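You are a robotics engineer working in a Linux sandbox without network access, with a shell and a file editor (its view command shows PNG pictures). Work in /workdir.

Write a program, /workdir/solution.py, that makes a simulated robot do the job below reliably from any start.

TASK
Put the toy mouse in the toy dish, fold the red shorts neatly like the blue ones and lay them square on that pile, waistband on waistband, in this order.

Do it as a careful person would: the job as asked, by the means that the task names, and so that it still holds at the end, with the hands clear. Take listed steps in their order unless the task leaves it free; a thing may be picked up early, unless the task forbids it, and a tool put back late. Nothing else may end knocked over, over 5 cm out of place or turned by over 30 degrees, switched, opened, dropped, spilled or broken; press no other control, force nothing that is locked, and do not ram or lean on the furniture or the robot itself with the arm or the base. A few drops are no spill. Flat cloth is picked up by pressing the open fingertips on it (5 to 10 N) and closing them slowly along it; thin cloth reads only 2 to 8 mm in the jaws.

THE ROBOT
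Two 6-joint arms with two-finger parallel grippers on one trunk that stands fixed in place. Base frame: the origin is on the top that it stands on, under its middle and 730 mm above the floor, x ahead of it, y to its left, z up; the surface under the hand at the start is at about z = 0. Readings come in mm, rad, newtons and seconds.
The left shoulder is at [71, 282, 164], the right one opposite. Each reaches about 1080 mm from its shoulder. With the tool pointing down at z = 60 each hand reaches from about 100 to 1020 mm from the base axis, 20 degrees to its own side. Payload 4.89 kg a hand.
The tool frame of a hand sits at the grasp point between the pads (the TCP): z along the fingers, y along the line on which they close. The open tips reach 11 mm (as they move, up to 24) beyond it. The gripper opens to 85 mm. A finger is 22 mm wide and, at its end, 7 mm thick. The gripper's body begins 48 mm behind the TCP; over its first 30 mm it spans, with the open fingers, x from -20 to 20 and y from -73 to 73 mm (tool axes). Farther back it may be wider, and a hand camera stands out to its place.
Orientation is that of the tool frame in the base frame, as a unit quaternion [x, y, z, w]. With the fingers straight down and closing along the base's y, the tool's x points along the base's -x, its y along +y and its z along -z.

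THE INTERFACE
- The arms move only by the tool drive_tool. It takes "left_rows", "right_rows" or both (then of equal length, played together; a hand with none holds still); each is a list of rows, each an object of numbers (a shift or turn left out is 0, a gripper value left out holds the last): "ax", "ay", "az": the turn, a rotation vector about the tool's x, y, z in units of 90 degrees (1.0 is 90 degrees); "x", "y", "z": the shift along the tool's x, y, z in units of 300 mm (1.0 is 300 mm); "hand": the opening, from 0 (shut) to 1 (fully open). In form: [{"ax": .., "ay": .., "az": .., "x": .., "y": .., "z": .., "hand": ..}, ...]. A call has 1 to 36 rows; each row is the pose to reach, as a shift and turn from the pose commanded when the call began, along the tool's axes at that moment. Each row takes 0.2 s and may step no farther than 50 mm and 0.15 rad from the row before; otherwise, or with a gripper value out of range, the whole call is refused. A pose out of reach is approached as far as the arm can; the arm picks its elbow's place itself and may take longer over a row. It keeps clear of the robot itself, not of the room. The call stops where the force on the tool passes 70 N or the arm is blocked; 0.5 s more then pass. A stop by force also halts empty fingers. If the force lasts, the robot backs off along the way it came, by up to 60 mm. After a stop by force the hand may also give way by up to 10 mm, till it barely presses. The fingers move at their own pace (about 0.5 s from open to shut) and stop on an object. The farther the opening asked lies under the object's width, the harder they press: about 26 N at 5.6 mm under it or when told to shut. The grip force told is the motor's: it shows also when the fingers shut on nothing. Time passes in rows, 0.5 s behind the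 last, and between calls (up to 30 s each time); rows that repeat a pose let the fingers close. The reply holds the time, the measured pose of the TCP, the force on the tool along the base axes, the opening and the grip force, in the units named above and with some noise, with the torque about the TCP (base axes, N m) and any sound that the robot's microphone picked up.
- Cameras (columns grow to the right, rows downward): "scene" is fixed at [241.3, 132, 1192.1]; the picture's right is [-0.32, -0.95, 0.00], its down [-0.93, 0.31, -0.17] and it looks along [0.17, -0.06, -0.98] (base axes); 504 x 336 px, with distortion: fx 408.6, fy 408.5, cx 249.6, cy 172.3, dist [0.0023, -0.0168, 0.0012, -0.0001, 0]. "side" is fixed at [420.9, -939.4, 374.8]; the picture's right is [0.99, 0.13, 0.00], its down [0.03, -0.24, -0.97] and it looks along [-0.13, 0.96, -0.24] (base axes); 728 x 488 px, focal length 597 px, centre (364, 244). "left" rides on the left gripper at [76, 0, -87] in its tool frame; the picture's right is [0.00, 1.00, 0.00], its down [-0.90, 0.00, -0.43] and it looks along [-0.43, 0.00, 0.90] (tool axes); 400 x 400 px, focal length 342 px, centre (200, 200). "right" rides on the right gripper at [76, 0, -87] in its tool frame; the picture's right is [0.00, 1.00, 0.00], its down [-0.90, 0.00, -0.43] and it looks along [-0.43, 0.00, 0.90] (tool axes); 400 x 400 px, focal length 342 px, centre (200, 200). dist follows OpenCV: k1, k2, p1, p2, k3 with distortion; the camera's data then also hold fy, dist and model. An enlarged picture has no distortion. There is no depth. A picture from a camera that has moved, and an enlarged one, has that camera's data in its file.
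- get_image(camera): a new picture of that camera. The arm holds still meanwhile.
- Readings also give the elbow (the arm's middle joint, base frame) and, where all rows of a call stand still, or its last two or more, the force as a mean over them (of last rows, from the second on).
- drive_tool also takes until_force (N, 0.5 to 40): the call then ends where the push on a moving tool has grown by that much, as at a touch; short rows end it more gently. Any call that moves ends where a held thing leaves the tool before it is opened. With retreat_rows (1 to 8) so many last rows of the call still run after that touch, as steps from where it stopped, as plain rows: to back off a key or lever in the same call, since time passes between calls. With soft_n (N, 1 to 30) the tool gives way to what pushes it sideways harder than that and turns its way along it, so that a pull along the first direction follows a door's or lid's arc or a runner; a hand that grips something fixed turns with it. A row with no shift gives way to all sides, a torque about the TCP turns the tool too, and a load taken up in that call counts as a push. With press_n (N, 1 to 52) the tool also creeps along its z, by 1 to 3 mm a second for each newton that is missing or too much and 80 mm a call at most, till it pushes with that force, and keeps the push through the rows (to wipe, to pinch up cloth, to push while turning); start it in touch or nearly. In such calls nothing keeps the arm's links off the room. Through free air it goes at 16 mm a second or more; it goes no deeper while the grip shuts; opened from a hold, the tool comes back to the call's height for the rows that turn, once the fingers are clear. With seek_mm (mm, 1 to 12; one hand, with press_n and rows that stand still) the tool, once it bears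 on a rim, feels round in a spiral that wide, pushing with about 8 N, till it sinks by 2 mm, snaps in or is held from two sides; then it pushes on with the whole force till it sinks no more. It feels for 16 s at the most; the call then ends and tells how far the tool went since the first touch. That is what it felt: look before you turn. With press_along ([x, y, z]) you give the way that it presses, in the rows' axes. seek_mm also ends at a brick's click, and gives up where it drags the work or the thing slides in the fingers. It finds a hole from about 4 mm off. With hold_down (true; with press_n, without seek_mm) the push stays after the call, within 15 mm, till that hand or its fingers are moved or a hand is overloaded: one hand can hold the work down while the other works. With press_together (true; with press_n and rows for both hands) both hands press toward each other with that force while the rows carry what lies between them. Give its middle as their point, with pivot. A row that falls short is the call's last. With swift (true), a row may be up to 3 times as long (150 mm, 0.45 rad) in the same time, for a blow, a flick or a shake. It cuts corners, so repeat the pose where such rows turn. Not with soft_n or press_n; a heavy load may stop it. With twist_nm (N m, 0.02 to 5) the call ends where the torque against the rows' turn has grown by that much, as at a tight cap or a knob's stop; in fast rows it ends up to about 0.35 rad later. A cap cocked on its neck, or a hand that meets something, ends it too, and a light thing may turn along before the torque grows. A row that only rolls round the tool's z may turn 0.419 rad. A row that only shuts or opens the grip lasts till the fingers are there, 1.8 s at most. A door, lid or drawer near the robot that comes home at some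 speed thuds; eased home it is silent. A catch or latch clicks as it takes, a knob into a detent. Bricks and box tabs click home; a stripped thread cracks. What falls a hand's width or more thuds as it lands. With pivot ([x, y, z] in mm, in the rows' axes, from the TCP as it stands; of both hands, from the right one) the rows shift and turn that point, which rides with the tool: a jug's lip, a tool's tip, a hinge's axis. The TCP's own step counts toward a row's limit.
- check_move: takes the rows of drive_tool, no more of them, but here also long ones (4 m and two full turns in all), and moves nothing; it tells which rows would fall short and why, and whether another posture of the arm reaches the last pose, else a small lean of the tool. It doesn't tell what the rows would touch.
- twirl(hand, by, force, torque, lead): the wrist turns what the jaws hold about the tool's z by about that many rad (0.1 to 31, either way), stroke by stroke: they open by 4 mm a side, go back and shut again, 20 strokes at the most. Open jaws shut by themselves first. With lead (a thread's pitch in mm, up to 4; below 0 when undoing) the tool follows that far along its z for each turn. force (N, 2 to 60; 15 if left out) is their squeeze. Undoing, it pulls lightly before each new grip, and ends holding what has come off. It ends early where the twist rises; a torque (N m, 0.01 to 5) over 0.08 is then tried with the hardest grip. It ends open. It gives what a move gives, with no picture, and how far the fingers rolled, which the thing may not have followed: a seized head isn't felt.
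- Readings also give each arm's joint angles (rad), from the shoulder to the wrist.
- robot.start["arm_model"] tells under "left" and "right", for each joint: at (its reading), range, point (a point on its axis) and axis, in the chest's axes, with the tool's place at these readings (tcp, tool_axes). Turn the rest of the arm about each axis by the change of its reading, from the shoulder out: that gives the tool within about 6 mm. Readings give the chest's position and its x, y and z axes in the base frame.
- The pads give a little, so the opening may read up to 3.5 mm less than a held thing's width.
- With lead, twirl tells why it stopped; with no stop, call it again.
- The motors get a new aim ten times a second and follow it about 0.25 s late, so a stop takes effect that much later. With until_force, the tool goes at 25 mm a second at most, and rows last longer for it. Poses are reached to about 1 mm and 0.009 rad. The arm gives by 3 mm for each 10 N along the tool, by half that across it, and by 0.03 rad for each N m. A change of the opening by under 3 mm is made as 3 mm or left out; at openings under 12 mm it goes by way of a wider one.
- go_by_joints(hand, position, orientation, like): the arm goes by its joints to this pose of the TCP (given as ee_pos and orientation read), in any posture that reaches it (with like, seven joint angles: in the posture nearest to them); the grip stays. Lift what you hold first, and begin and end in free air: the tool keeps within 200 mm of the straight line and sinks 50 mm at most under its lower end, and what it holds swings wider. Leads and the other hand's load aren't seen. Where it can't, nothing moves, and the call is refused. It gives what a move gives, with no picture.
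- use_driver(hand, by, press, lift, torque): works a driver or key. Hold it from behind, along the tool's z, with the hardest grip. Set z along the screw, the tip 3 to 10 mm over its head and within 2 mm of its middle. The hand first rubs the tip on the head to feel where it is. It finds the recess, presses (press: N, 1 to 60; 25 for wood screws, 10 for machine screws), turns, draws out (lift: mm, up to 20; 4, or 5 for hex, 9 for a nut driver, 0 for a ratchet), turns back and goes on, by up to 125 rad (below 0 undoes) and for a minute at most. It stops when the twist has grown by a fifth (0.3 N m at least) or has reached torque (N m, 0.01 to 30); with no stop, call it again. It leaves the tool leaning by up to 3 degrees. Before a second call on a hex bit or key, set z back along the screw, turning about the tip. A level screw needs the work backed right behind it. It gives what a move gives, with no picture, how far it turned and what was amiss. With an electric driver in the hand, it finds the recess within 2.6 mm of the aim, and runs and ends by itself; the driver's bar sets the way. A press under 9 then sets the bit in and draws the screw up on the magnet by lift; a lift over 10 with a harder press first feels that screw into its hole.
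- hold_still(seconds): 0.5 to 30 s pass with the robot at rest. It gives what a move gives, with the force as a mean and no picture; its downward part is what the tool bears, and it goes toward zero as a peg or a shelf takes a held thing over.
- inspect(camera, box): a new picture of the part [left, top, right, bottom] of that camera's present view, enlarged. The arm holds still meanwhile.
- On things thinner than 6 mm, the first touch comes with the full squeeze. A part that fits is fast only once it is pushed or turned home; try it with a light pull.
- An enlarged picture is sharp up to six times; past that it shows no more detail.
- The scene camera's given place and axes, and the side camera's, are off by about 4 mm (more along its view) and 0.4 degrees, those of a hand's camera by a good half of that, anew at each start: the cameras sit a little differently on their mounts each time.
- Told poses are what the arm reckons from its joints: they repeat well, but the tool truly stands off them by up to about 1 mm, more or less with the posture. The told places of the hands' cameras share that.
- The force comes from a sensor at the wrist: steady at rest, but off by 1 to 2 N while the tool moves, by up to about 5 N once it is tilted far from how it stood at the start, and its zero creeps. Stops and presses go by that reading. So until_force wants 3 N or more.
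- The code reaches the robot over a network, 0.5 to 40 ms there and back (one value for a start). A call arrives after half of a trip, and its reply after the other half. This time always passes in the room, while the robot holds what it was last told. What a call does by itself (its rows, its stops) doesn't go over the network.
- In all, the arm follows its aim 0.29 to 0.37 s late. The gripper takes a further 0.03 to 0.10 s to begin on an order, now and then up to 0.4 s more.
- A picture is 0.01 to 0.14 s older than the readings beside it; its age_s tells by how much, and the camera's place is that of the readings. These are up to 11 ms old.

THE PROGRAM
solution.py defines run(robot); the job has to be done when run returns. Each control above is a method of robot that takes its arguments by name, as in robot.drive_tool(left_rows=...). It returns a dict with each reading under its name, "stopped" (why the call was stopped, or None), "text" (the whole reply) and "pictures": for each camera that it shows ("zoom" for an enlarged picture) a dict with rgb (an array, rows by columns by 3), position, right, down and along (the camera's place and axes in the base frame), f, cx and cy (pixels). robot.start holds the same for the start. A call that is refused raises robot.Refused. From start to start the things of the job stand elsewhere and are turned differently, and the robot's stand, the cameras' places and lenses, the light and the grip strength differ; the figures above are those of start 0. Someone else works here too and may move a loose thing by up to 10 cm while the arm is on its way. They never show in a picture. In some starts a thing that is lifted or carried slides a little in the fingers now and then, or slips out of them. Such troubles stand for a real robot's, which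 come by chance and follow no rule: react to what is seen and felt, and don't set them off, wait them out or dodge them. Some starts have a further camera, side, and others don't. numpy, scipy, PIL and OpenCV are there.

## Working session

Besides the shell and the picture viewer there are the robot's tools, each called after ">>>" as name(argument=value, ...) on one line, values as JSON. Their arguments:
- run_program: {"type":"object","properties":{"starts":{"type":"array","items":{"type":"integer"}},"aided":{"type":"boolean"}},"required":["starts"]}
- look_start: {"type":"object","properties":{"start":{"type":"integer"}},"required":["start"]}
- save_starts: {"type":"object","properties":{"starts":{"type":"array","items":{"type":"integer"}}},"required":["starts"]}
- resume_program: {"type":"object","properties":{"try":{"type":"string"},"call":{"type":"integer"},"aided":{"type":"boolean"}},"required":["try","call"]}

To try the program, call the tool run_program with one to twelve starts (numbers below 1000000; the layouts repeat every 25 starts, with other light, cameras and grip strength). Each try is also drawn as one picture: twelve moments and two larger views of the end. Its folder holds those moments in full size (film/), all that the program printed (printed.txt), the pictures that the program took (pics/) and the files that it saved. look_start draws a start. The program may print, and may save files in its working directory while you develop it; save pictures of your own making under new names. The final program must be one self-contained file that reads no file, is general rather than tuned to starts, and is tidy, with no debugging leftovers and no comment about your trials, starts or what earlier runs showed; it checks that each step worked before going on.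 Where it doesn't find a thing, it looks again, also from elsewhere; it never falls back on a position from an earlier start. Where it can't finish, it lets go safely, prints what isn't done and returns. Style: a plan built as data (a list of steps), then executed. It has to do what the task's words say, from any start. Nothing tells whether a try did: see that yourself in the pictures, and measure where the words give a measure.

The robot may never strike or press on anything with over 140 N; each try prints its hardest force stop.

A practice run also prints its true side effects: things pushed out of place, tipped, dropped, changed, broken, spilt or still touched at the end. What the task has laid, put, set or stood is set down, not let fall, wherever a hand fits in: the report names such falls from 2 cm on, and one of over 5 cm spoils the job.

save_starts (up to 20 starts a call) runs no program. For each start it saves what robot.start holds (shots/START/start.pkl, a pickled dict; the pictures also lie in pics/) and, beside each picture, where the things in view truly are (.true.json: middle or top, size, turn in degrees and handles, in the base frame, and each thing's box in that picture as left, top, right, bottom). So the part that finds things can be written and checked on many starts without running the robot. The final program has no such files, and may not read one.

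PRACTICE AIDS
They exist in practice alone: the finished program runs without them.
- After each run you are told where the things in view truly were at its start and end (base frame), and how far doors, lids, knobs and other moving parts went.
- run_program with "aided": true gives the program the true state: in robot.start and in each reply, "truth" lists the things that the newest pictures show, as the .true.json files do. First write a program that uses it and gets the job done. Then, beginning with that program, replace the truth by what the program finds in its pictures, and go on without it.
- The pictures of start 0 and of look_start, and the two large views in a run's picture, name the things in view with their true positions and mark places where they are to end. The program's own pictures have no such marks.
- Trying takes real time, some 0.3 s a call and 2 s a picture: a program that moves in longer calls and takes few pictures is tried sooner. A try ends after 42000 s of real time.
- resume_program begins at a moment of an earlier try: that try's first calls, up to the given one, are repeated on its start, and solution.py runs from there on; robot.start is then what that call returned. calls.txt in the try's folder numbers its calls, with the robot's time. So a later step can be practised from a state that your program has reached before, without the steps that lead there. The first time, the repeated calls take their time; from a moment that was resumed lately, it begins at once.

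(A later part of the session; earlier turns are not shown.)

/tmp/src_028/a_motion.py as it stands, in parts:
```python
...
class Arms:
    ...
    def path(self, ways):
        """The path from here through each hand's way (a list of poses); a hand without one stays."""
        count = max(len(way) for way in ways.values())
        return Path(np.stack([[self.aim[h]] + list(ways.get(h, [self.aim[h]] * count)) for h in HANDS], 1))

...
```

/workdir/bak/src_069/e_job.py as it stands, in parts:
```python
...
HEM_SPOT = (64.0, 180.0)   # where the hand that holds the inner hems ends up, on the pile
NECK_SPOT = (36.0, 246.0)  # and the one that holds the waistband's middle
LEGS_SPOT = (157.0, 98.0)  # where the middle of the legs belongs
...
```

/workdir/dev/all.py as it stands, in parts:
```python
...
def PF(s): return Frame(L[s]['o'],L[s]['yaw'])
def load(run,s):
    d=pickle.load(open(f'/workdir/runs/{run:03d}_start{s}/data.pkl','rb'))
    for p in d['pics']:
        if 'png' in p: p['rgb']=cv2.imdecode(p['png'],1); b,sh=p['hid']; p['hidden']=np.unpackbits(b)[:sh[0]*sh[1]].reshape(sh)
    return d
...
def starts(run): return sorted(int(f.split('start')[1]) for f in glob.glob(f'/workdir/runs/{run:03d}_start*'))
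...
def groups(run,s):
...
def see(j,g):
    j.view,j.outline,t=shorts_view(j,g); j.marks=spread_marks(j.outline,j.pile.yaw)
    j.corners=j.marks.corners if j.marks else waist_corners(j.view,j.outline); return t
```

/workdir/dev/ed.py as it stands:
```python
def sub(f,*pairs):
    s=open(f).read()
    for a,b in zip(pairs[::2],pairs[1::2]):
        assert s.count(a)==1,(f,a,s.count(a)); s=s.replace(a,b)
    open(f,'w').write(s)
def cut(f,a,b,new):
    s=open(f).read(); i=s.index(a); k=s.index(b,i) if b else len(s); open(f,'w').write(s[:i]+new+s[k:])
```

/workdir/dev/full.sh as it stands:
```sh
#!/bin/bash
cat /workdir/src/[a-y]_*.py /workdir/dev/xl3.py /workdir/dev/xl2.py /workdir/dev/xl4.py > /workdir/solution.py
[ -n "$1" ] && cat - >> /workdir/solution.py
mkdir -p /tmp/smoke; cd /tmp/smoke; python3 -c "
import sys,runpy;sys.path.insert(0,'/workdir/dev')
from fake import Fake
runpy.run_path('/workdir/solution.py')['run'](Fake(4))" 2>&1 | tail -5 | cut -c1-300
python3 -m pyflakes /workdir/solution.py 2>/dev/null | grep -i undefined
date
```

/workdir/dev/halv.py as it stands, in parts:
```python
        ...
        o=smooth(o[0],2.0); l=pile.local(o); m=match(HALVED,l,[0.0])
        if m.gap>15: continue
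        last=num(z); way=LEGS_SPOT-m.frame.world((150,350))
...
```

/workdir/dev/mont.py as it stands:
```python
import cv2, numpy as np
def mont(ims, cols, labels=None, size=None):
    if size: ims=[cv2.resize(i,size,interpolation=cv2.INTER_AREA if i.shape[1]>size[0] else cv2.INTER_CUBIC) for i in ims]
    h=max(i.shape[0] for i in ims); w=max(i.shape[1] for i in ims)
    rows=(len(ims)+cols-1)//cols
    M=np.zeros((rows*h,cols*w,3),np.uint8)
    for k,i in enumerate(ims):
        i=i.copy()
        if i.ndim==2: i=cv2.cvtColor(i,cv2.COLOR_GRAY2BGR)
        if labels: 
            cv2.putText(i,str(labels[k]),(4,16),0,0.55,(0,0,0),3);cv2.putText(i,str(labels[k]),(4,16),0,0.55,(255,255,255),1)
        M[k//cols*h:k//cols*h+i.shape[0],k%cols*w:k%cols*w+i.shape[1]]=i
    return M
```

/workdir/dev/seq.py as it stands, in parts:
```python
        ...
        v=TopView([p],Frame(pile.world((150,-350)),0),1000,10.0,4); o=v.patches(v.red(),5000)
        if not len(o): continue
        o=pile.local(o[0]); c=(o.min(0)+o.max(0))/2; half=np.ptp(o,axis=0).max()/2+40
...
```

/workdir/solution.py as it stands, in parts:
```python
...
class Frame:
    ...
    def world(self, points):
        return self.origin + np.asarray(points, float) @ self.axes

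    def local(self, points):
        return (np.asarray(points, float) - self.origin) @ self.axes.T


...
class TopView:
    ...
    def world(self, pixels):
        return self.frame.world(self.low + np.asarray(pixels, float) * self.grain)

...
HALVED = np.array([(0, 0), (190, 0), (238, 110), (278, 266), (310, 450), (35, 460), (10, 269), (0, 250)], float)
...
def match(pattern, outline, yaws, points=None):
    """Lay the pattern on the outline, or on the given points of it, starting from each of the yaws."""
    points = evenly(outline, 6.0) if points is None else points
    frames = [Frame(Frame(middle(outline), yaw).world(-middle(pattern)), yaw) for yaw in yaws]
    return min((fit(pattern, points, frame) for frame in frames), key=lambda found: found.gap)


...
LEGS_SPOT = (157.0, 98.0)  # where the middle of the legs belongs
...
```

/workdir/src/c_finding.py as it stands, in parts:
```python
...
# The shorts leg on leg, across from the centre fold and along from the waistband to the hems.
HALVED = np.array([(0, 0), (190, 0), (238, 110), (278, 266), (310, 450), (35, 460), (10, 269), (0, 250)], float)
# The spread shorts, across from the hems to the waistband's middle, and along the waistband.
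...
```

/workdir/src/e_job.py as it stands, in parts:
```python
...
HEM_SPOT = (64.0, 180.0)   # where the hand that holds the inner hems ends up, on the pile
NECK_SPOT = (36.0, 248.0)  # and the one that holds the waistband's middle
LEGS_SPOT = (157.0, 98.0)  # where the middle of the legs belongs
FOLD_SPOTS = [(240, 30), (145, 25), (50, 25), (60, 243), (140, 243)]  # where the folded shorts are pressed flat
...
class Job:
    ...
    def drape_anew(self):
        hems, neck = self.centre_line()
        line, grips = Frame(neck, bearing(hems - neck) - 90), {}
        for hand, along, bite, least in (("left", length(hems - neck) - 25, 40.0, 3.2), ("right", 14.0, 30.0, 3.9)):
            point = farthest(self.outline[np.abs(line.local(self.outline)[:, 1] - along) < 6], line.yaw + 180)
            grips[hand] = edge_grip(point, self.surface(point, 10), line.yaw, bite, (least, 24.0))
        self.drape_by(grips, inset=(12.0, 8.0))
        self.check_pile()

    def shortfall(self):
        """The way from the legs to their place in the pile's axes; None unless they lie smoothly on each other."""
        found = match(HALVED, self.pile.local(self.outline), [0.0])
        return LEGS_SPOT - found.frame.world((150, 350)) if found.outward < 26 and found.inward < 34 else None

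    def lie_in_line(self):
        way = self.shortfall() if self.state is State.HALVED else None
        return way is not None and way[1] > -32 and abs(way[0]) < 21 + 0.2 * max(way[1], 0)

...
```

```bash
cd /workdir && cat > /tmp/rep.py <<'EOF'
exec(open('/workdir/dev/all.py').read())
import re
rows=[]
for run in range(50,71):
  for s in starts(run):
    try: txt=open(f'/workdir/runs/{run:03d}_start{s}/printed.txt').read(); j,G=groups(run,s)
    except Exception as e: continue
    sol=open(f'/workdir/runs/{run:03d}_start{s}/solution.py').read()
    hs=re.search(r'HEM_SPOT = \((.*?)\)',sol).group(1)
    dr=re.findall(r'drape ((?:\([^)]*\) ?)+)',txt); gs=[g for g in G if g[0]=='drape']
    if len(dr)!=len(gs): continue
    for d,g in zip(dr,gs):
        try: see(j,g[1])
        except Exception: continue
        P=PF(s%25); l=P.local(j.outline); m=match(HALVED,l,[0.0]); way=LEGS_SPOT-m.frame.world((150,350))
        rows.append(dict(run=run,s=s,d=d,l=l,hs=hs,nl=d.count('l'),nr=d.count('r'),way=way,m=(m.frame.yaw,m.outward,m.inward,m.gap)))
pickle.dump(rows,open('/tmp/rows.pkl','wb'))
for r in sorted(rows,key=lambda r:(r['nl'],r['nr'])):
    if r['nl']+r['nr']>2 or r['m'][1]>23 or r['m'][2]>25: print(r['run'],r['s'],r['hs'],r['d'],r['way'].round(),'yaw %.1f out %.0f in %.0f gap %.1f'%r['m'],'rmax %.0f'%r['l'][:,0].max())
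ok=[r for r in rows if r['nl']+r['nr']==2 and r['m'][3]<8 and r['way'][1]<50]
print(len(ok),np.mean([r['way'] for r in ok],0),np.std([r['way'] for r in ok],0),np.percentile([r['m'] for r in ok],[5,50,95],axis=0))
EOF
python3 /tmp/rep.py
```

```text
63 216 64.0, 180.0 (l0.0 r7.1)  [27. 39.] yaw -10.6 out 204 in 4 gap 65.4 rmax 419
70 210 64.0, 180.0 (l5.1 r6.5)  [-11.   2.] yaw 0.7 out 26 in 18 gap 6.7 rmax 319
53 53 64.0, 180.0 (l3.6 r7.5) (r6.4)  [-6.  6.] yaw -0.1 out 12 in 16 gap 4.2 rmax 310
53 59 64.0, 180.0 (l4.0 r8.0) (r7.2)  [4. 3.] yaw -0.3 out 7 in 15 gap 3.9 rmax 303
53 64 64.0, 180.0 (l3.7 r8.7) (r5.3)  [-8.  4.] yaw -1.3 out 8 in 16 gap 4.2 rmax 324
53 72 64.0, 180.0 (l3.9 r7.6) (r6.0)  [-1. -3.] yaw -0.4 out 19 in 16 gap 4.9 rmax 313
54 80 64.0, 180.0 (l4.0 r4.8) (r5.6)  [-2. -8.] yaw -0.7 out 19 in 12 gap 4.7 rmax 307
57 132 64.0, 180.0 (l4.1 r8.2) (r7.1)  [-12.   7.] yaw -0.9 out 14 in 8 gap 3.6 rmax 329
57 134 64.0, 180.0 (l5.3 r4.8) (r6.7)  [-2. -3.] yaw -0.9 out 22 in 11 gap 5.3 rmax 306
57 139 64.0, 180.0 (l3.5 r4.3) (r6.6)  [-23.   3.] yaw -2.9 out 20 in 15 gap 6.4 rmax 343
57 148 64.0, 180.0 (l4.4 r8.8) (r6.0)  [-1.  9.] yaw -0.5 out 16 in 12 gap 3.8 rmax 309
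57 149 64.0, 180.0 (l4.4 r7.9) (r5.5)  [2. 1.] yaw -2.3 out 19 in 12 gap 4.9 rmax 311
63 171 64.0, 180.0 (l3.7 r4.7) (r6.8)  [  4. 179.] yaw 0.7 out 15 in 8 gap 4.1 rmax 307
63 253 64.0, 180.0 (l4.9 r8.4) (r4.9)  [-8.  7.] yaw -0.0 out 11 in 13 gap 4.4 rmax 319
64 200 64.0, 180.0 (l3.6 r7.6) (r6.0)  [-5.  5.] yaw 0.1 out 12 in 17 gap 4.5 rmax 315
64 201 64.0, 180.0 (l3.6 r4.8) (r6.0)  [8. 2.] yaw -2.1 out 20 in 16 gap 5.5 rmax 305
64 202 64.0, 180.0 (l4.0 r7.6) (r5.6)  [-3. 11.] yaw 0.0 out 12 in 12 gap 3.8 rmax 311
64 216 64.0, 180.0 (l4.1 r7.6) (r7.1)  [-2.  2.] yaw 0.6 out 10 in 13 gap 4.0 rmax 312
70 171 64.0, 180.0 (l4.0 r7.8) (r5.9)  [ 15. 180.] yaw 2.5 out 10 in 16 gap 4.1 rmax 293
70 207 64.0, 180.0 (l4.1 r8.2) (r6.5)  [0. 3.] yaw -0.0 out 10 in 14 gap 4.1 rmax 309
70 215 64.0, 180.0 (l5.2 r3.6) (r6.0)  [-16.  -7.] yaw -0.5 out 30 in 11 gap 5.7 rmax 324
70 220 64.0, 180.0 (l4.1 r7.6) (r6.9)  [-6.  1.] yaw -0.3 out 21 in 13 gap 7.5 rmax 317
70 246 64.0, 180.0 (l4.1 r8.0) (r5.6)  [  5. 175.] yaw -0.8 out 8 in 15 gap 4.0 rmax 309
54 55 64.0, 180.0 (l4.0 r4.8) (r7.6) (r5.2)  [ 1. -0.] yaw -0.7 out 11 in 8 gap 3.7 rmax 317
54 70 64.0, 180.0 (l4.1 r8.4) (r7.9) (r6.5)  [-12.   2.] yaw -0.4 out 15 in 7 gap 4.4 rmax 324
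54 96 64.0, 180.0 (l4.7 r2.7) (r3.1) (r3.1)  [  6. 167.] yaw -0.4 out 7 in 19 gap 4.4 rmax 306
57 131 64.0, 180.0 (l4.0 r7.6) (r4.8) (r6.8)  [-7.  2.] yaw -2.4 out 14 in 16 gap 4.4 rmax 322
57 142 64.0, 180.0 (l3.5 r7.5) (r8.1) (r5.2)  [-9.  8.] yaw -1.6 out 14 in 16 gap 5.3 rmax 315
63 224 64.0, 180.0 (l3.9 r7.6) (r8.1) (r6.7)  [ 1. -1.] yaw -1.4 out 26 in 12 gap 6.9 rmax 310
63 279 64.0, 180.0 (l6.1 r8.4) (r7.6) (r7.2)  [-14. -14.] yaw -2.3 out 28 in 17 gap 5.8 rmax 324
64 212 64.0, 180.0 (l4.0 r3.2) (r4.0) (r4.0)  [-12.   1.] yaw -0.3 out 25 in 25 gap 7.8 rmax 323
64 219 64.0, 180.0 (l4.3 r7.8) (r7.8) (r7.1)  [-3. -2.] yaw 0.2 out 22 in 16 gap 6.9 rmax 321
64 227 64.0, 180.0 (l3.9 r7.6) (r8.4) (r7.3)  [-8.  0.] yaw -1.1 out 12 in 12 gap 3.5 rmax 319
64 241 64.0, 180.0 (l4.0 r4.4) (r4.8) (r5.2)  [-9.  3.] yaw -2.9 out 20 in 13 gap 5.6 rmax 329
70 209 64.0, 180.0 (l4.1 r8.7) (r7.5) (r6.7)  [ 4. -2.] yaw 0.4 out 15 in 14 gap 4.0 rmax 301
70 217 64.0, 180.0 (l3.7 r3.3) (r4.8) (r6.7)  [-14.  11.] yaw -2.2 out 17 in 13 gap 4.3 rmax 332
63 216 64.0, 180.0 (l2.4 r5.2) (l2.0) (l1.5)  [-29.  31.] yaw 5.7 out 58 in 33 gap 17.9 rmax 354
23 [-4.6 -0.2] [4.6 6.2] [[-0.7  8.7  7.4  3. ]
 [ 0.4 14.2 15.1  4.7]
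 [ 1.7 22.1 18.   6.6]]
```

```bash
cd /workdir && cat > /tmp/pat.py <<'EOF'
exec(open('/workdir/dev/all.py').read())
rows=pickle.load(open('/tmp/rows.pkl','rb'))
ok=[r for r in rows if r['m'][3]<8]
NEW=np.array([(0, -2), (190, -9), (236, 110), (278, 266), (307, 457), (30, 458), (12, 269), (0, 250)], float)
im=np.full((760,1080,3),255,np.uint8); T=lambda p:np.int32((np.asarray(p)[:,::-1]+(40,30))*2*8)
for r in ok:
    m=match(HALVED,r['l'],[0.0]); cv2.polylines(im,[T(m.frame.local(r['l']))],True,(170,170,170),1,cv2.LINE_AA,3)
cv2.polylines(im,[T(HALVED)],True,(0,160,0),2,cv2.LINE_AA,3); cv2.polylines(im,[T(NEW)],True,(0,0,255),2,cv2.LINE_AA,3)
cv2.imwrite('v/a.png',im)
for P in (HALVED,NEW):
    M=[match(P,r['l'],[0.0]) for r in ok]; W=np.array([LEGS_SPOT-m.frame.world((150,350)) for m in M]); W=W[W[:,1]<50]
    print(W.mean(0),'out',np.percentile([m.outward for m in M],[50,90,97,100]),'in',np.percentile([m.inward for m in M],[50,90,97,100]),[ '%.0f/%.0f'%match(P,r['l'],[0.0])[2:] for r in rows if r['m'][3]>=8])
EOF
python3 /tmp/pat.py
```

```text
[-5.1  0.8] out [14.5 22.1 26.2 30.3] in [14.  17.5 19.1 25.3] ['204/4', '58/33']
[-7.   0.7] out [11.8 18.3 22.8 24.8] in [14.7 19.2 22.5 27.9] ['207/10', '64/37']
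```

View /workdir/v/a.png

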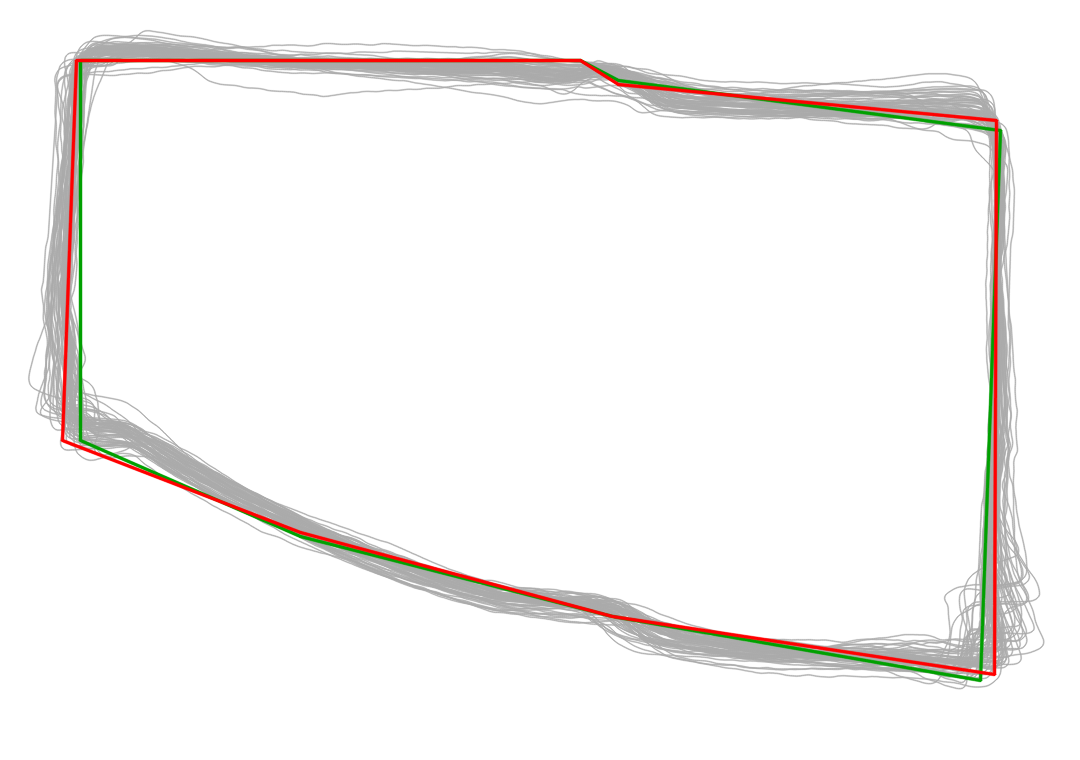

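```bash
cd /workdir && sed -i 's/^NEW=.*/NEW=np.array([(-3, -4), (183, -11), (233, 110), (277, 266), (303, 460), (24, 457), (16, 280), (3, 250)], float)/' /tmp/pat.py && python3 /tmp/pat.py && python3 - <<'EOF'
import sys; sys.path.insert(0,'dev')
from ed import sub
sub('src/c_finding.py','[(0, 0), (190, 0), (238, 110), (278, 266), (310, 450), (35, 460), (10, 269), (0, 250)]','[(-3, -4), (183, -11), (233, 110), (277, 266), (303, 460), (24, 457), (16, 280), (3, 250)]')
sub('src/e_job.py','inset=(12.0, 8.0)','inset=(4.0, 5.0)','found.outward < 26','found.outward < 28','(36.0, 248.0)','(36.0, 246.0)')
EOF
python3 dev/halv.py 71 72 | cut -d'|' -f2 | paste - - | cut -c1-200
```

```text
[-5.1  0.8] out [14.5 22.1 26.2 30.3] in [14.  17.5 19.1 25.3] ['204/4', '58/33']
[-8.9  0.7] out [ 9.7 15.9 20.6 22.8] in [11.7 17.5 21.  25.6] ['209/10', '69/36']
 way [-13.  -2.] yaw -1.2 out 10 in 11 gap 3.0 rmax 317 r@0 22..291 area 1154	Traceback (most recent call last):
  File "/workdir/dev/halv.py", line 29, in <module>
    print(s,num(z),'pile err',true.local(pile.world(middle(FOLDED)))-middle(FOLDED),'%.1f'%wrap(pile.yaw-true.yaw),'| way',way.round(),'yaw %.1f out %.0f in %.0f gap %.1f'%(m.frame.yaw,m.outward,m.inward,m.gap),'rmax %.0f r@0 %.0f..%.0f'%(l[:,0].max(),l[abs(l[:,1])<5,0].min(),l[abs(l[:,1])<5,0].max()),'area %.0f'%(area(o)/100))
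                                                                                                                                                                                                                                                            ~~~~~~~~~~~~~~~~~~~~~~^^
    return umr_minimum(a, axis, None, out, keepdims, initial, where)
ValueError: zero-size array to reduction operation minimum which has no identity
```

```bash
cd /workdir && python3 - <<'EOF'
import sys; sys.path.insert(0,'dev')
from ed import sub
sub('src/e_job.py','LEGS_SPOT = (157.0, 98.0)','LEGS_SPOT = (165.0, 98.0)','abs(way[0]) < 21 + 0.2','abs(way[0]) < 20 + 0.2')
sub('dev/halv.py','if m.gap>15: continue','if m.gap>15 or not (abs(l[:,1])<5).any(): continue')
EOF
python3 dev/halv.py 71 72 | cut -d'|' -f2 | cut -c1-52 | paste - - -; python3 dev/lint.py | tail -2; dev/full.sh; cat src/[a-y]_*.py > solution.py; cp -r src bak/src_073
```

```text
 way [-5. -2.] yaw -1.2 out 10 in 11 gap 3.0 rmax 31	 way [  3. -10.] yaw -0.3 out 6 in 21 gap 3.5 rmax 3	 way [-4. -5.] yaw -1.3 out 13 in 11 gap 3.8 rmax 32
 way [ -6. -15.] yaw 0.3 out 15 in 16 gap 3.8 rmax 3	 way [4. 2.] yaw -0.4 out 13 in 13 gap 3.4 rmax 307 	 way [-1. -6.] yaw -0.9 out 12 in 10 gap 2.8 rmax 31
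 way [ 4. -1.] yaw -0.4 out 13 in 7 gap 3.6 rmax 310	 way [-4. -3.] yaw -1.9 out 8 in 11 gap 3.2 rmax 315	 way [3. 0.] yaw -1.5 out 8 in 8 gap 2.7 rmax 311 r@
 way [-3.  4.] yaw -1.4 out 10 in 13 gap 3.5 rmax 31	 way [-6. -7.] yaw -1.2 out 11 in 11 gap 2.9 rmax 32	 way [-5. -5.] yaw -1.9 out 8 in 12 gap 3.1 rmax 315
 way [17. -2.] yaw -0.5 out 13 in 23 gap 5.2 rmax 29	 way [3. 1.] yaw 0.3 out 8 in 13 gap 2.9 rmax 311 r@	 way [-2. -4.] yaw -0.7 out 7 in 10 gap 2.4 rmax 318
 way [-1. -8.] yaw -0.4 out 10 in 15 gap 2.7 rmax 32	 way [-2. -3.] yaw -0.5 out 12 in 14 gap 3.6 rmax 31	 way [-6. -4.] yaw -1.1 out 14 in 13 gap 3.2 rmax 31
 way [ 4. -5.] yaw -1.5 out 12 in 13 gap 3.2 rmax 32	 way [-2. -1.] yaw -1.7 out 10 in 15 gap 4.1 rmax 31	 way [ 12. 166.] yaw 1.4 out 15 in 48 gap 10.7 rmax 
 way [ 3. -3.] yaw -0.2 out 17 in 18 gap 5.9 rmax 31	 way [-1.  6.] yaw -0.9 out 7 in 10 gap 3.4 rmax 317	 way [  1. -14.] yaw -2.1 out 19 in 14 gap 3.9 rmax 
 way [15. 10.] yaw 1.5 out 15 in 16 gap 3.6 rmax 290	 way [14.  5.] yaw 1.5 out 13 in 81 gap 11.4 rmax 29	 way [12. -7.] yaw 2.4 out 19 in 12 gap 5.6 rmax 306
 way [11. 11.] yaw 0.6 out 22 in 11 gap 6.0 rmax 309		
unused __init__ 1127
1811 lines; >120: 0 >130: 0
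Not done: put the toy mouse in the toy dish.
Not done: fold the red shorts onto the pile.
Not done: check that the mouse has stayed in the dish.

real 2 s
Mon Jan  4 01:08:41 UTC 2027
```

>>> run_program(starts=[1024,1037,1048,1047,1046,1040,1028,1029,1044,1045,1035,1043])

```text
start 1024: the program ran to its end; ended at 269 s after 164 calls; force stops 0; side effects: none; picture: runs/073_start1024/film.png
truly, at the start (base frame, mm): toy mouse middle [526.0, 342.0, 45.0], turned 129.0 degrees; toy dish top [620.0, -485.0, 4.0], turned 66.0 degrees; red shorts middle [296.0, -65.0, 34.0], its own corners (two of the hem, then the upper outer ends) [[342.0, -63.0, 1.0], [298.0, 59.0, 1.0], [198.0, 30.0, 5.0], [213.0, -119.0, 2.0]], the middle of its top edge [255.0, 2.0, 1.0], 18% lying open; folded blue shorts middle [485.0, 340.0, 24.0], turned 5.0 degrees; folded blue shorts middle [498.0, 323.0, 8.0], turned 2.0 degrees; toy dish middle [620.0, -485.0, 15.0], turned 66.0 degrees
truly, at the end (base frame, mm): toy mouse middle [620.0, -486.0, 17.0], turned -113.0 degrees; toy dish top [620.0, -485.0, 4.0], turned 66.0 degrees; red shorts middle [473.0, 318.0, 42.0], its own corners (two of the hem, then the upper outer ends) [[612.0, 413.0, 34.0], [628.0, 400.0, 39.0], [511.0, 447.0, 33.0], [505.0, 443.0, 64.0]], the middle of its top edge [344.0, 445.0, 44.0], 29% lying open; toy dish middle [620.0, -485.0, 15.0], turned 66.0 degrees

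start 1037: the program ran to its end; ended at 279 s after 168 calls; force stops 0; side effects: none; picture: runs/073_start1037/film.png
truly, at the start (base frame, mm): toy mouse middle [760.0, 404.0, 45.0], turned 79.0 degrees; toy dish top [253.0, -184.0, 4.0], turned 52.0 degrees; red shorts middle [456.0, 170.0, 34.0], its own corners (two of the hem, then the upper outer ends) [[481.0, 130.0, 1.0], [566.0, 229.0, 1.0], [490.0, 301.0, 5.0], [368.0, 214.0, 2.0]], the middle of its top edge [494.0, 238.0, 1.0], 18% lying open; folded blue shorts middle [731.0, 434.0, 24.0], turned -45.0 degrees; folded blue shorts middle [728.0, 410.0, 8.0], turned -47.0 degrees; toy dish middle [253.0, -184.0, 15.0], turned 52.0 degrees
truly, at the end (base frame, mm): toy mouse middle [248.0, -185.0, 17.0], turned -129.0 degrees; toy dish top [253.0, -184.0, 4.0], turned 52.0 degrees; red shorts middle [706.0, 437.0, 42.0], its own corners (two of the hem, then the upper outer ends) [[870.0, 400.0, 36.0], [867.0, 375.0, 45.0], [836.0, 505.0, 34.0], [798.0, 481.0, 54.0]], the middle of its top edge [719.0, 613.0, 46.0], 29% lying open

start 1048: the program ran to its end; ended at 287 s after 173 calls; force stops 0; side effects: none; picture: runs/073_start1048/film.png
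truly, at the start (base frame, mm): toy mouse middle [574.0, 375.0, 45.0], turned 138.0 degrees; toy dish top [678.0, -359.0, 4.0], turned 72.0 degrees; red shorts middle [337.0, -13.0, 34.0], its own corners (two of the hem, then the upper outer ends) [[383.0, -21.0, 1.0], [365.0, 108.0, 1.0], [261.0, 100.0, 5.0], [245.0, -49.0, 2.0]], the middle of its top edge [311.0, 61.0, 1.0], 18% lying open; folded blue shorts middle [534.0, 366.0, 24.0], turned 15.0 degrees; folded blue shorts middle [542.0, 350.0, 8.0], turned 12.0 degrees; toy dish middle [678.0, -359.0, 15.0], turned 72.0 degrees
truly, at the end (base frame, mm): toy mouse middle [675.0, -359.0, 17.0], turned 86.0 degrees; toy dish top [678.0, -359.0, 4.0], turned 72.0 degrees; red shorts middle [523.0, 348.0, 42.0], its own corners (two of the hem, then the upper outer ends) [[646.0, 463.0, 34.0], [651.0, 442.0, 57.0], [525.0, 489.0, 34.0], [526.0, 461.0, 50.0]], the middle of its top edge [379.0, 454.0, 46.0], 29% lying open

start 1047: the program ran to its end; ended at 396 s after 234 calls; force stops 0; side effects: none; picture: runs/073_start1047/film.png
truly, at the start (base frame, mm): toy mouse middle [512.0, 327.0, 45.0], turned 127.0 degrees; toy dish top [552.0, -492.0, 4.0], turned 78.0 degrees; red shorts middle [355.0, -82.0, 34.0], its own corners (two of the hem, then the upper outer ends) [[402.0, -78.0, 1.0], [354.0, 43.0, 1.0], [255.0, 11.0, 5.0], [275.0, -138.0, 2.0]], the middle of its top edge [313.0, -16.0, 1.0], 18% lying open; toy dish middle [552.0, -492.0, 15.0], turned 78.0 degrees; folded blue shorts middle [471.0, 325.0, 24.0], turned 3.0 degrees; folded blue shorts middle [484.0, 307.0, 8.0], turned 1.0 degrees
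truly, at the end (base frame, mm): toy mouse middle [552.0, -489.0, 17.0], turned -101.0 degrees; toy dish top [552.0, -492.0, 4.0], turned 78.0 degrees; red shorts middle [458.0, 303.0, 43.0], its own corners (two of the hem, then the upper outer ends) [[607.0, 398.0, 34.0], [608.0, 383.0, 40.0], [505.0, 444.0, 39.0], [484.0, 416.0, 57.0]], the middle of its top edge [316.0, 434.0, 47.0], 29% lying open; toy dish middle [552.0, -492.0, 15.0], turned 78.0 degrees
Could not lay the shorts leg on leg in line with the pile: no clear way for the arms.

start 1046: the program ran to its end; ended at 1226 s after 670 calls; force stops 5, the hardest at 112 N; side effects: none; picture: runs/073_start1046/film.png
truly, at the start (base frame, mm): toy mouse middle [503.0, 955.0, 45.0], turned 127.0 degrees; toy dish top [512.0, 166.0, 4.0], turned 119.0 degrees; red shorts middle [368.0, 549.0, 34.0], its own corners (two of the hem, then the upper outer ends) [[414.0, 542.0, 1.0], [395.0, 670.0, 1.0], [292.0, 661.0, 5.0], [276.0, 512.0, 2.0]], the middle of its top edge [342.0, 623.0, 1.0], 18% lying open; toy dish middle [512.0, 166.0, 15.0], turned 119.0 degrees; folded blue shorts middle [462.0, 954.0, 24.0], turned 3.0 degrees; folded blue shorts middle [475.0, 936.0, 8.0], turned 0.0 degrees
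truly, at the end (base frame, mm): toy mouse middle [565.0, 640.0, 17.0], turned 134.0 degrees; toy dish top [532.0, 628.0, 4.0], turned -35.0 degrees; red shorts middle [399.0, -371.0, 35.0], its own corners (two of the hem, then the upper outer ends) [[399.0, -321.0, 2.0], [417.0, -437.0, 3.0], [406.0, -433.0, 36.0], [302.0, -342.0, 28.0]], the middle of its top edge [379.0, -318.0, 104.0], 15% lying open; label feeder middle [384.0, -510.0, 40.0], turned 90.0 degrees; toy dish middle [532.0, 628.0, 15.0], turned -35.0 degrees; treat box middle [551.0, -555.0, 18.0], turned 93.0 degrees; toy fish middle [486.0, -478.0, 13.0], turned 179.0 degrees; catnip tin middle [612.0, -598.0, 20.0], turned 103.0 degrees
Could not lay the shorts leg on leg again: the arms cannot make that move with the shorts.
Could not lay the shorts leg on leg again: the arms cannot make that move with the shorts.
Could not lay the shorts leg on leg again: the arms cannot make that move with the shorts.
Could not bring both waist corners into view: the left hand has no hold of the shorts.
Could not spread the shorts by their waistband: a move ended short (stopped in row 1 (left hand): the held thing left the tool; the commanded pose is now the measured one).
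Could not bring both waist corners into view: a move ended short (stopped in row 2 (right hand): the force on the tool passed its limit at 95 N (the readings are from after the stop); the commanded pose is now the measured one).
Could not bring both waist corners into view: a move ended short (stopped in row 2 (right hand): the force on the tool passed its limit at 110 N (the readings are from after the stop); the commanded pose is now the measured one).
Could not bring both waist corners into view: a move ended short (stopped in row 2 (right hand): the force on the tool passed its limit at 108 N (the readings are from after the stop); the commanded pose is now the measured one).
Could not bring both waist corners into view: a move ended short (stopped in row 2 (right hand): the force on the tool passed its limit at 112 N (the readings are from after the stop); the commanded pose is now the measured one).
Could not bring both waist corners into view: a move ended short (stopped in row 2 (right hand): the force on the tool passed its limit at 107 N (the readings are from after the stop); the commanded pose is now the measured one).
Stopped: it did not work to bring both waist corners into view.
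Not done: fold the red shorts onto the pile.
Not done: check that the mouse has stayed in the dish.

start 1040: the program ran to its end; ended at 274 s after 162 calls; force stops 0; side effects: none; picture: runs/073_start1040/film.png
truly, at the start (base frame, mm): toy mouse middle [671.0, 369.0, 45.0], turned 82.0 degrees; toy dish top [270.0, -237.0, 4.0], turned 22.0 degrees; red shorts middle [315.0, 138.0, 34.0], its own corners (two of the hem, then the upper outer ends) [[344.0, 101.0, 1.0], [418.0, 207.0, 1.0], [337.0, 272.0, 5.0], [224.0, 174.0, 2.0]], the middle of its top edge [347.0, 209.0, 1.0], 18% lying open; folded blue shorts middle [641.0, 397.0, 24.0], turned -42.0 degrees; folded blue shorts middle [638.0, 375.0, 8.0], turned -44.0 degrees; toy dish middle [270.0, -237.0, 15.0], turned 22.0 degrees
truly, at the end (base frame, mm): toy mouse middle [275.0, -237.0, 17.0], turned -157.0 degrees; toy dish top [270.0, -237.0, 4.0], turned 22.0 degrees; red shorts middle [617.0, 399.0, 42.0], its own corners (two of the hem, then the upper outer ends) [[779.0, 361.0, 34.0], [784.0, 330.0, 44.0], [738.0, 489.0, 33.0], [718.0, 463.0, 53.0]], the middle of its top edge [612.0, 583.0, 45.0], 30% lying open

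start 1028: the program ran to its end; ended at 268 s after 162 calls; force stops 0; side effects: none; picture: runs/073_start1028/film.png
truly, at the start (base frame, mm): toy mouse middle [753.0, 433.0, 45.0], turned 77.0 degrees; toy dish top [334.0, -218.0, 4.0], turned 53.0 degrees; red shorts middle [375.0, 217.0, 34.0], its own corners (two of the hem, then the upper outer ends) [[393.0, 174.0, 1.0], [493.0, 257.0, 1.0], [431.0, 341.0, 5.0], [296.0, 276.0, 2.0]], the middle of its top edge [424.0, 277.0, 1.0], 18% lying open; folded blue shorts middle [725.0, 463.0, 24.0], turned -47.0 degrees; folded blue shorts middle [719.0, 441.0, 8.0], turned -49.0 degrees; toy dish middle [334.0, -218.0, 15.0], turned 53.0 degrees
truly, at the end (base frame, mm): toy mouse middle [333.0, -216.0, 17.0], turned -127.0 degrees; toy dish top [334.0, -218.0, 4.0], turned 53.0 degrees; red shorts middle [704.0, 465.0, 42.0], its own corners (two of the hem, then the upper outer ends) [[869.0, 414.0, 34.0], [867.0, 386.0, 37.0], [840.0, 526.0, 34.0], [810.0, 525.0, 52.0]], the middle of its top edge [720.0, 647.0, 48.0], 30% lying open

start 1029: the program ran to its end; ended at 262 s after 159 calls; force stops 0; side effects: none; picture: runs/073_start1029/film.png
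truly, at the start (base frame, mm): toy mouse middle [399.0, 373.0, 45.0], turned 126.0 degrees; toy dish top [469.0, -388.0, 4.0], turned 86.0 degrees; red shorts middle [326.0, -19.0, 34.0], its own corners (two of the hem, then the upper outer ends) [[372.0, -13.0, 1.0], [321.0, 106.0, 1.0], [223.0, 70.0, 5.0], [247.0, -77.0, 2.0]], the middle of its top edge [281.0, 46.0, 1.0], 18% lying open; toy dish middle [469.0, -388.0, 15.0], turned 86.0 degrees; folded blue shorts middle [358.0, 372.0, 24.0], turned 2.0 degrees; folded blue shorts middle [372.0, 354.0, 8.0], turned 0.0 degrees
truly, at the end (base frame, mm): toy mouse middle [468.0, -381.0, 17.0], turned -92.0 degrees; toy dish top [469.0, -388.0, 4.0], turned 86.0 degrees; red shorts middle [340.0, 362.0, 42.0], its own corners (two of the hem, then the upper outer ends) [[479.0, 453.0, 37.0], [502.0, 422.0, 38.0], [377.0, 504.0, 33.0], [388.0, 475.0, 53.0]], the middle of its top edge [226.0, 497.0, 52.0], 30% lying open

start 1044: the program ran to its end; ended at 274 s after 164 calls; force stops 0; side effects: none; picture: runs/073_start1044/film.png
truly, at the start (base frame, mm): toy mouse middle [594.0, 383.0, 45.0], turned 130.0 degrees; toy dish top [566.0, -476.0, 4.0], turned 53.0 degrees; red shorts middle [393.0, -12.0, 34.0], its own corners (two of the hem, then the upper outer ends) [[439.0, -16.0, 1.0], [414.0, 111.0, 1.0], [311.0, 97.0, 5.0], [304.0, -53.0, 2.0]], the middle of its top edge [363.0, 60.0, 1.0], 18% lying open; folded blue shorts middle [554.0, 379.0, 24.0], turned 6.0 degrees; folded blue shorts middle [565.0, 363.0, 8.0], turned 4.0 degrees; toy dish middle [566.0, -476.0, 15.0], turned 53.0 degrees
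truly, at the end (base frame, mm): toy mouse middle [563.0, -471.0, 17.0], turned 99.0 degrees; toy dish top [566.0, -476.0, 4.0], turned 53.0 degrees; red shorts middle [541.0, 360.0, 42.0], its own corners (two of the hem, then the upper outer ends) [[681.0, 460.0, 38.0], [688.0, 443.0, 51.0], [579.0, 504.0, 33.0], [571.0, 485.0, 54.0]], the middle of its top edge [408.0, 488.0, 45.0], 29% lying open; toy dish middle [566.0, -476.0, 15.0], turned 53.0 degrees

start 1045: the program ran to its end; ended at 269 s after 158 calls; force stops 0; side effects: none; picture: runs/073_start1045/film.png
truly, at the start (base frame, mm): toy mouse middle [717.0, 453.0, 45.0], turned 76.0 degrees; toy dish top [296.0, -122.0, 4.0], turned 25.0 degrees; red shorts middle [371.0, 241.0, 34.0], its own corners (two of the hem, then the upper outer ends) [[391.0, 199.0, 1.0], [487.0, 288.0, 1.0], [420.0, 368.0, 5.0], [289.0, 295.0, 2.0]], the middle of its top edge [417.0, 304.0, 1.0], 18% lying open; folded blue shorts middle [690.0, 484.0, 24.0], turned -48.0 degrees; folded blue shorts middle [682.0, 463.0, 8.0], turned -50.0 degrees; toy dish middle [296.0, -122.0, 15.0], turned 25.0 degrees
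truly, at the end (base frame, mm): toy mouse middle [294.0, -125.0, 17.0], turned 24.0 degrees; toy dish top [296.0, -122.0, 4.0], turned 25.0 degrees; red shorts middle [671.0, 493.0, 42.0], its own corners (two of the hem, then the upper outer ends) [[836.0, 426.0, 37.0], [823.0, 424.0, 53.0], [807.0, 555.0, 34.0], [779.0, 546.0, 50.0]], the middle of its top edge [697.0, 672.0, 44.0], 29% lying open

start 1035: the program ran to its end; ended at 261 s after 157 calls; force stops 0; side effects: none; picture: runs/073_start1035/film.png
truly, at the start (base frame, mm): toy mouse middle [556.0, 373.0, 45.0], turned 116.0 degrees; toy dish top [636.0, -444.0, 4.0], turned 83.0 degrees; red shorts middle [360.0, 6.0, 34.0], its own corners (two of the hem, then the upper outer ends) [[406.0, -4.0, 1.0], [396.0, 126.0, 1.0], [292.0, 124.0, 5.0], [267.0, -24.0, 2.0]], the middle of its top edge [340.0, 82.0, 1.0], 18% lying open; folded blue shorts middle [516.0, 379.0, 24.0], turned -8.0 degrees; folded blue shorts middle [518.0, 361.0, 8.0], turned -10.0 degrees; toy dish middle [636.0, -444.0, 15.0], turned 83.0 degrees
truly, at the end (base frame, mm): toy mouse middle [634.0, -443.0, 17.0], turned -97.0 degrees; toy dish top [636.0, -444.0, 4.0], turned 83.0 degrees; red shorts middle [495.0, 372.0, 43.0], its own corners (two of the hem, then the upper outer ends) [[618.0, 438.0, 36.0], [663.0, 413.0, 39.0], [558.0, 507.0, 34.0], [540.0, 466.0, 49.0]], the middle of its top edge [389.0, 525.0, 46.0], 29% lying open; folded blue shorts middle [516.0, 379.0, 24.0], turned -8.0 degrees

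start 1043: the program ran to its end; ended at 267 s after 164 calls; force stops 0; side effects: none; picture: runs/073_start1043/film.png
truly, at the start (base frame, mm): toy mouse middle [421.0, 370.0, 45.0], turned 137.0 degrees; toy dish top [570.0, -410.0, 4.0], turned 78.0 degrees; red shorts middle [310.0, -9.0, 34.0], its own corners (two of the hem, then the upper outer ends) [[355.0, -22.0, 1.0], [353.0, 108.0, 1.0], [249.0, 113.0, 5.0], [215.0, -33.0, 2.0]], the middle of its top edge [294.0, 67.0, 1.0], 18% lying open; folded blue shorts middle [381.0, 361.0, 24.0], turned 13.0 degrees; folded blue shorts middle [389.0, 347.0, 8.0], turned 10.0 degrees; toy dish middle [570.0, -410.0, 15.0], turned 78.0 degrees
truly, at the end (base frame, mm): toy mouse middle [572.0, -408.0, 17.0], turned -103.0 degrees; toy dish top [570.0, -410.0, 4.0], turned 78.0 degrees; red shorts middle [367.0, 352.0, 42.0], its own corners (two of the hem, then the upper outer ends) [[509.0, 461.0, 36.0], [504.0, 445.0, 43.0], [370.0, 497.0, 31.0], [369.0, 477.0, 52.0]], the middle of its top edge [223.0, 461.0, 50.0], 30% lying open
```

View /workdir/runs/073_start1046/film.png

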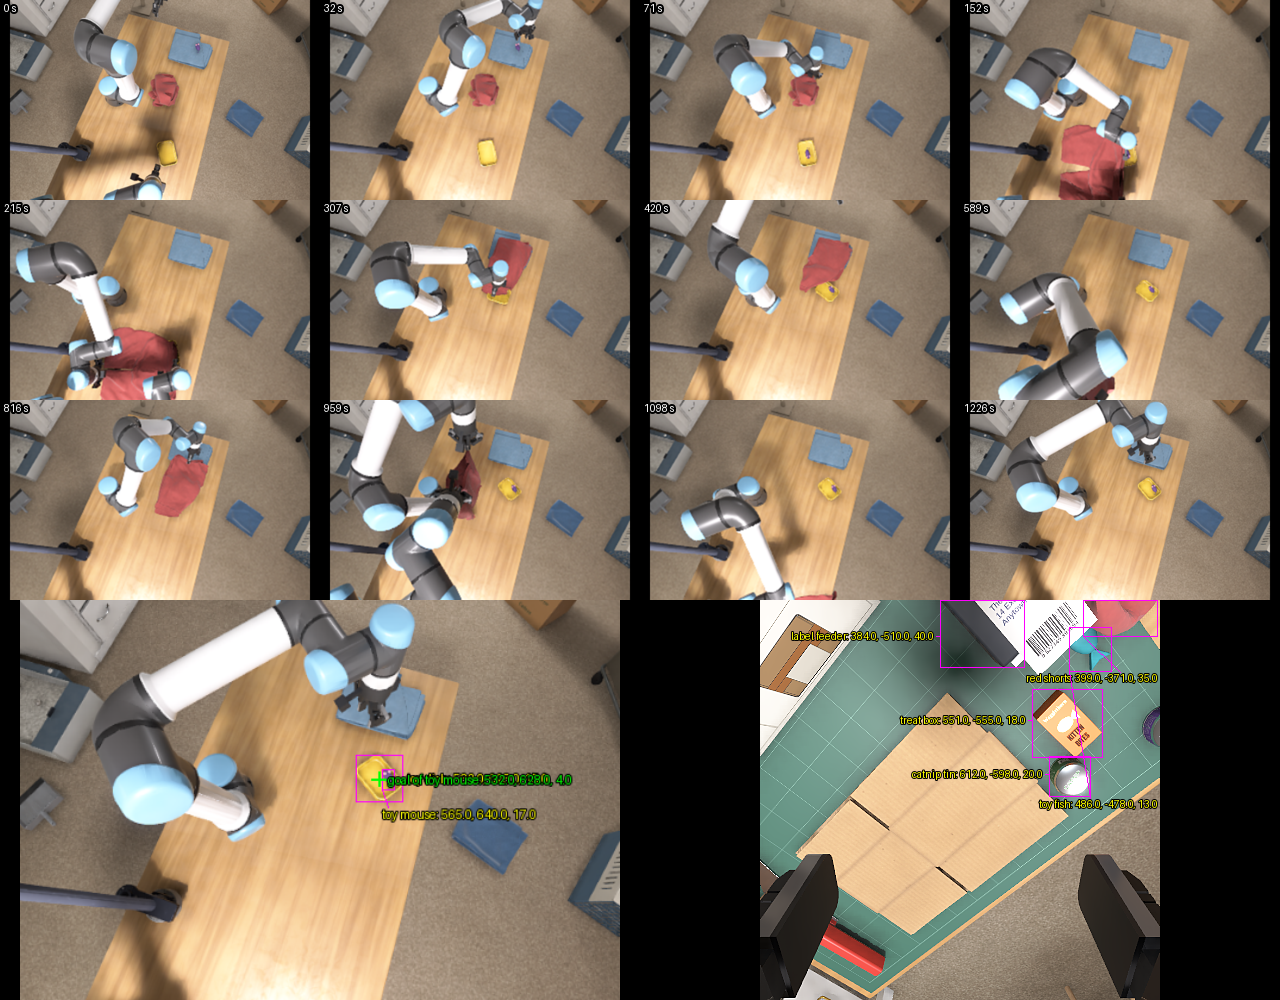

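```bash
cd /workdir && sed -i 's/^        if not len(o): continue/        if not len(o): continue\n        if os.environ.get("GAP") and lab and 0<num(z)-prev<int(os.environ["GAP"]): prev=num(z); continue\n        prev=num(z)/' dev/seq.py && GAP=6 python3 dev/seq.py 6 73:1046:45-620 && python3 dev/halv.py 73:1046 >/tmp/h.txt; cat /tmp/h.txt; GAP=6 python3 dev/seq.py 6 73:1046:45-620
```

```text
1046 163 pile err [ 1.4 -0.4] -0.1 | way [ 16. 170.] yaw 1.5 out 9 in 53 gap 9.9 rmax 292 r@0 20..287 area 1025
1046 181 pile err [ 1.4 -0.4] -0.1 | way [0. 8.] yaw 0.7 out 4 in 26 gap 5.2 rmax 307 r@0 18..284 area 1094
1046 233 pile err [ 1.4 -0.4] -0.1 | way [7. 6.] yaw -2.2 out 16 in 81 gap 14.9 rmax 303 r@0 3..276 area 965
1046 256 pile err [-3.1 -0.5] 0.3 | way [2. 5.] yaw -3.0 out 16 in 72 gap 11.6 rmax 306 r@0 6..280 area 1014
1046 268 pile err [-2.9  0.1] 0.4 | way [2. 5.] yaw -3.0 out 16 in 73 gap 11.6 rmax 306 r@0 6..279 area 1014
1046 492 pile err [ 1.7 -1.7] 0.1 | way [  4. 155.] yaw -0.6 out 19 in 38 gap 10.2 rmax 307 r@0 34..305 area 1102
1046 506 pile err [ 1.7 -1.7] 0.1 | way [ 3. 13.] yaw 1.0 out 9 in 30 gap 7.3 rmax 308 r@0 28..285 area 1083
```

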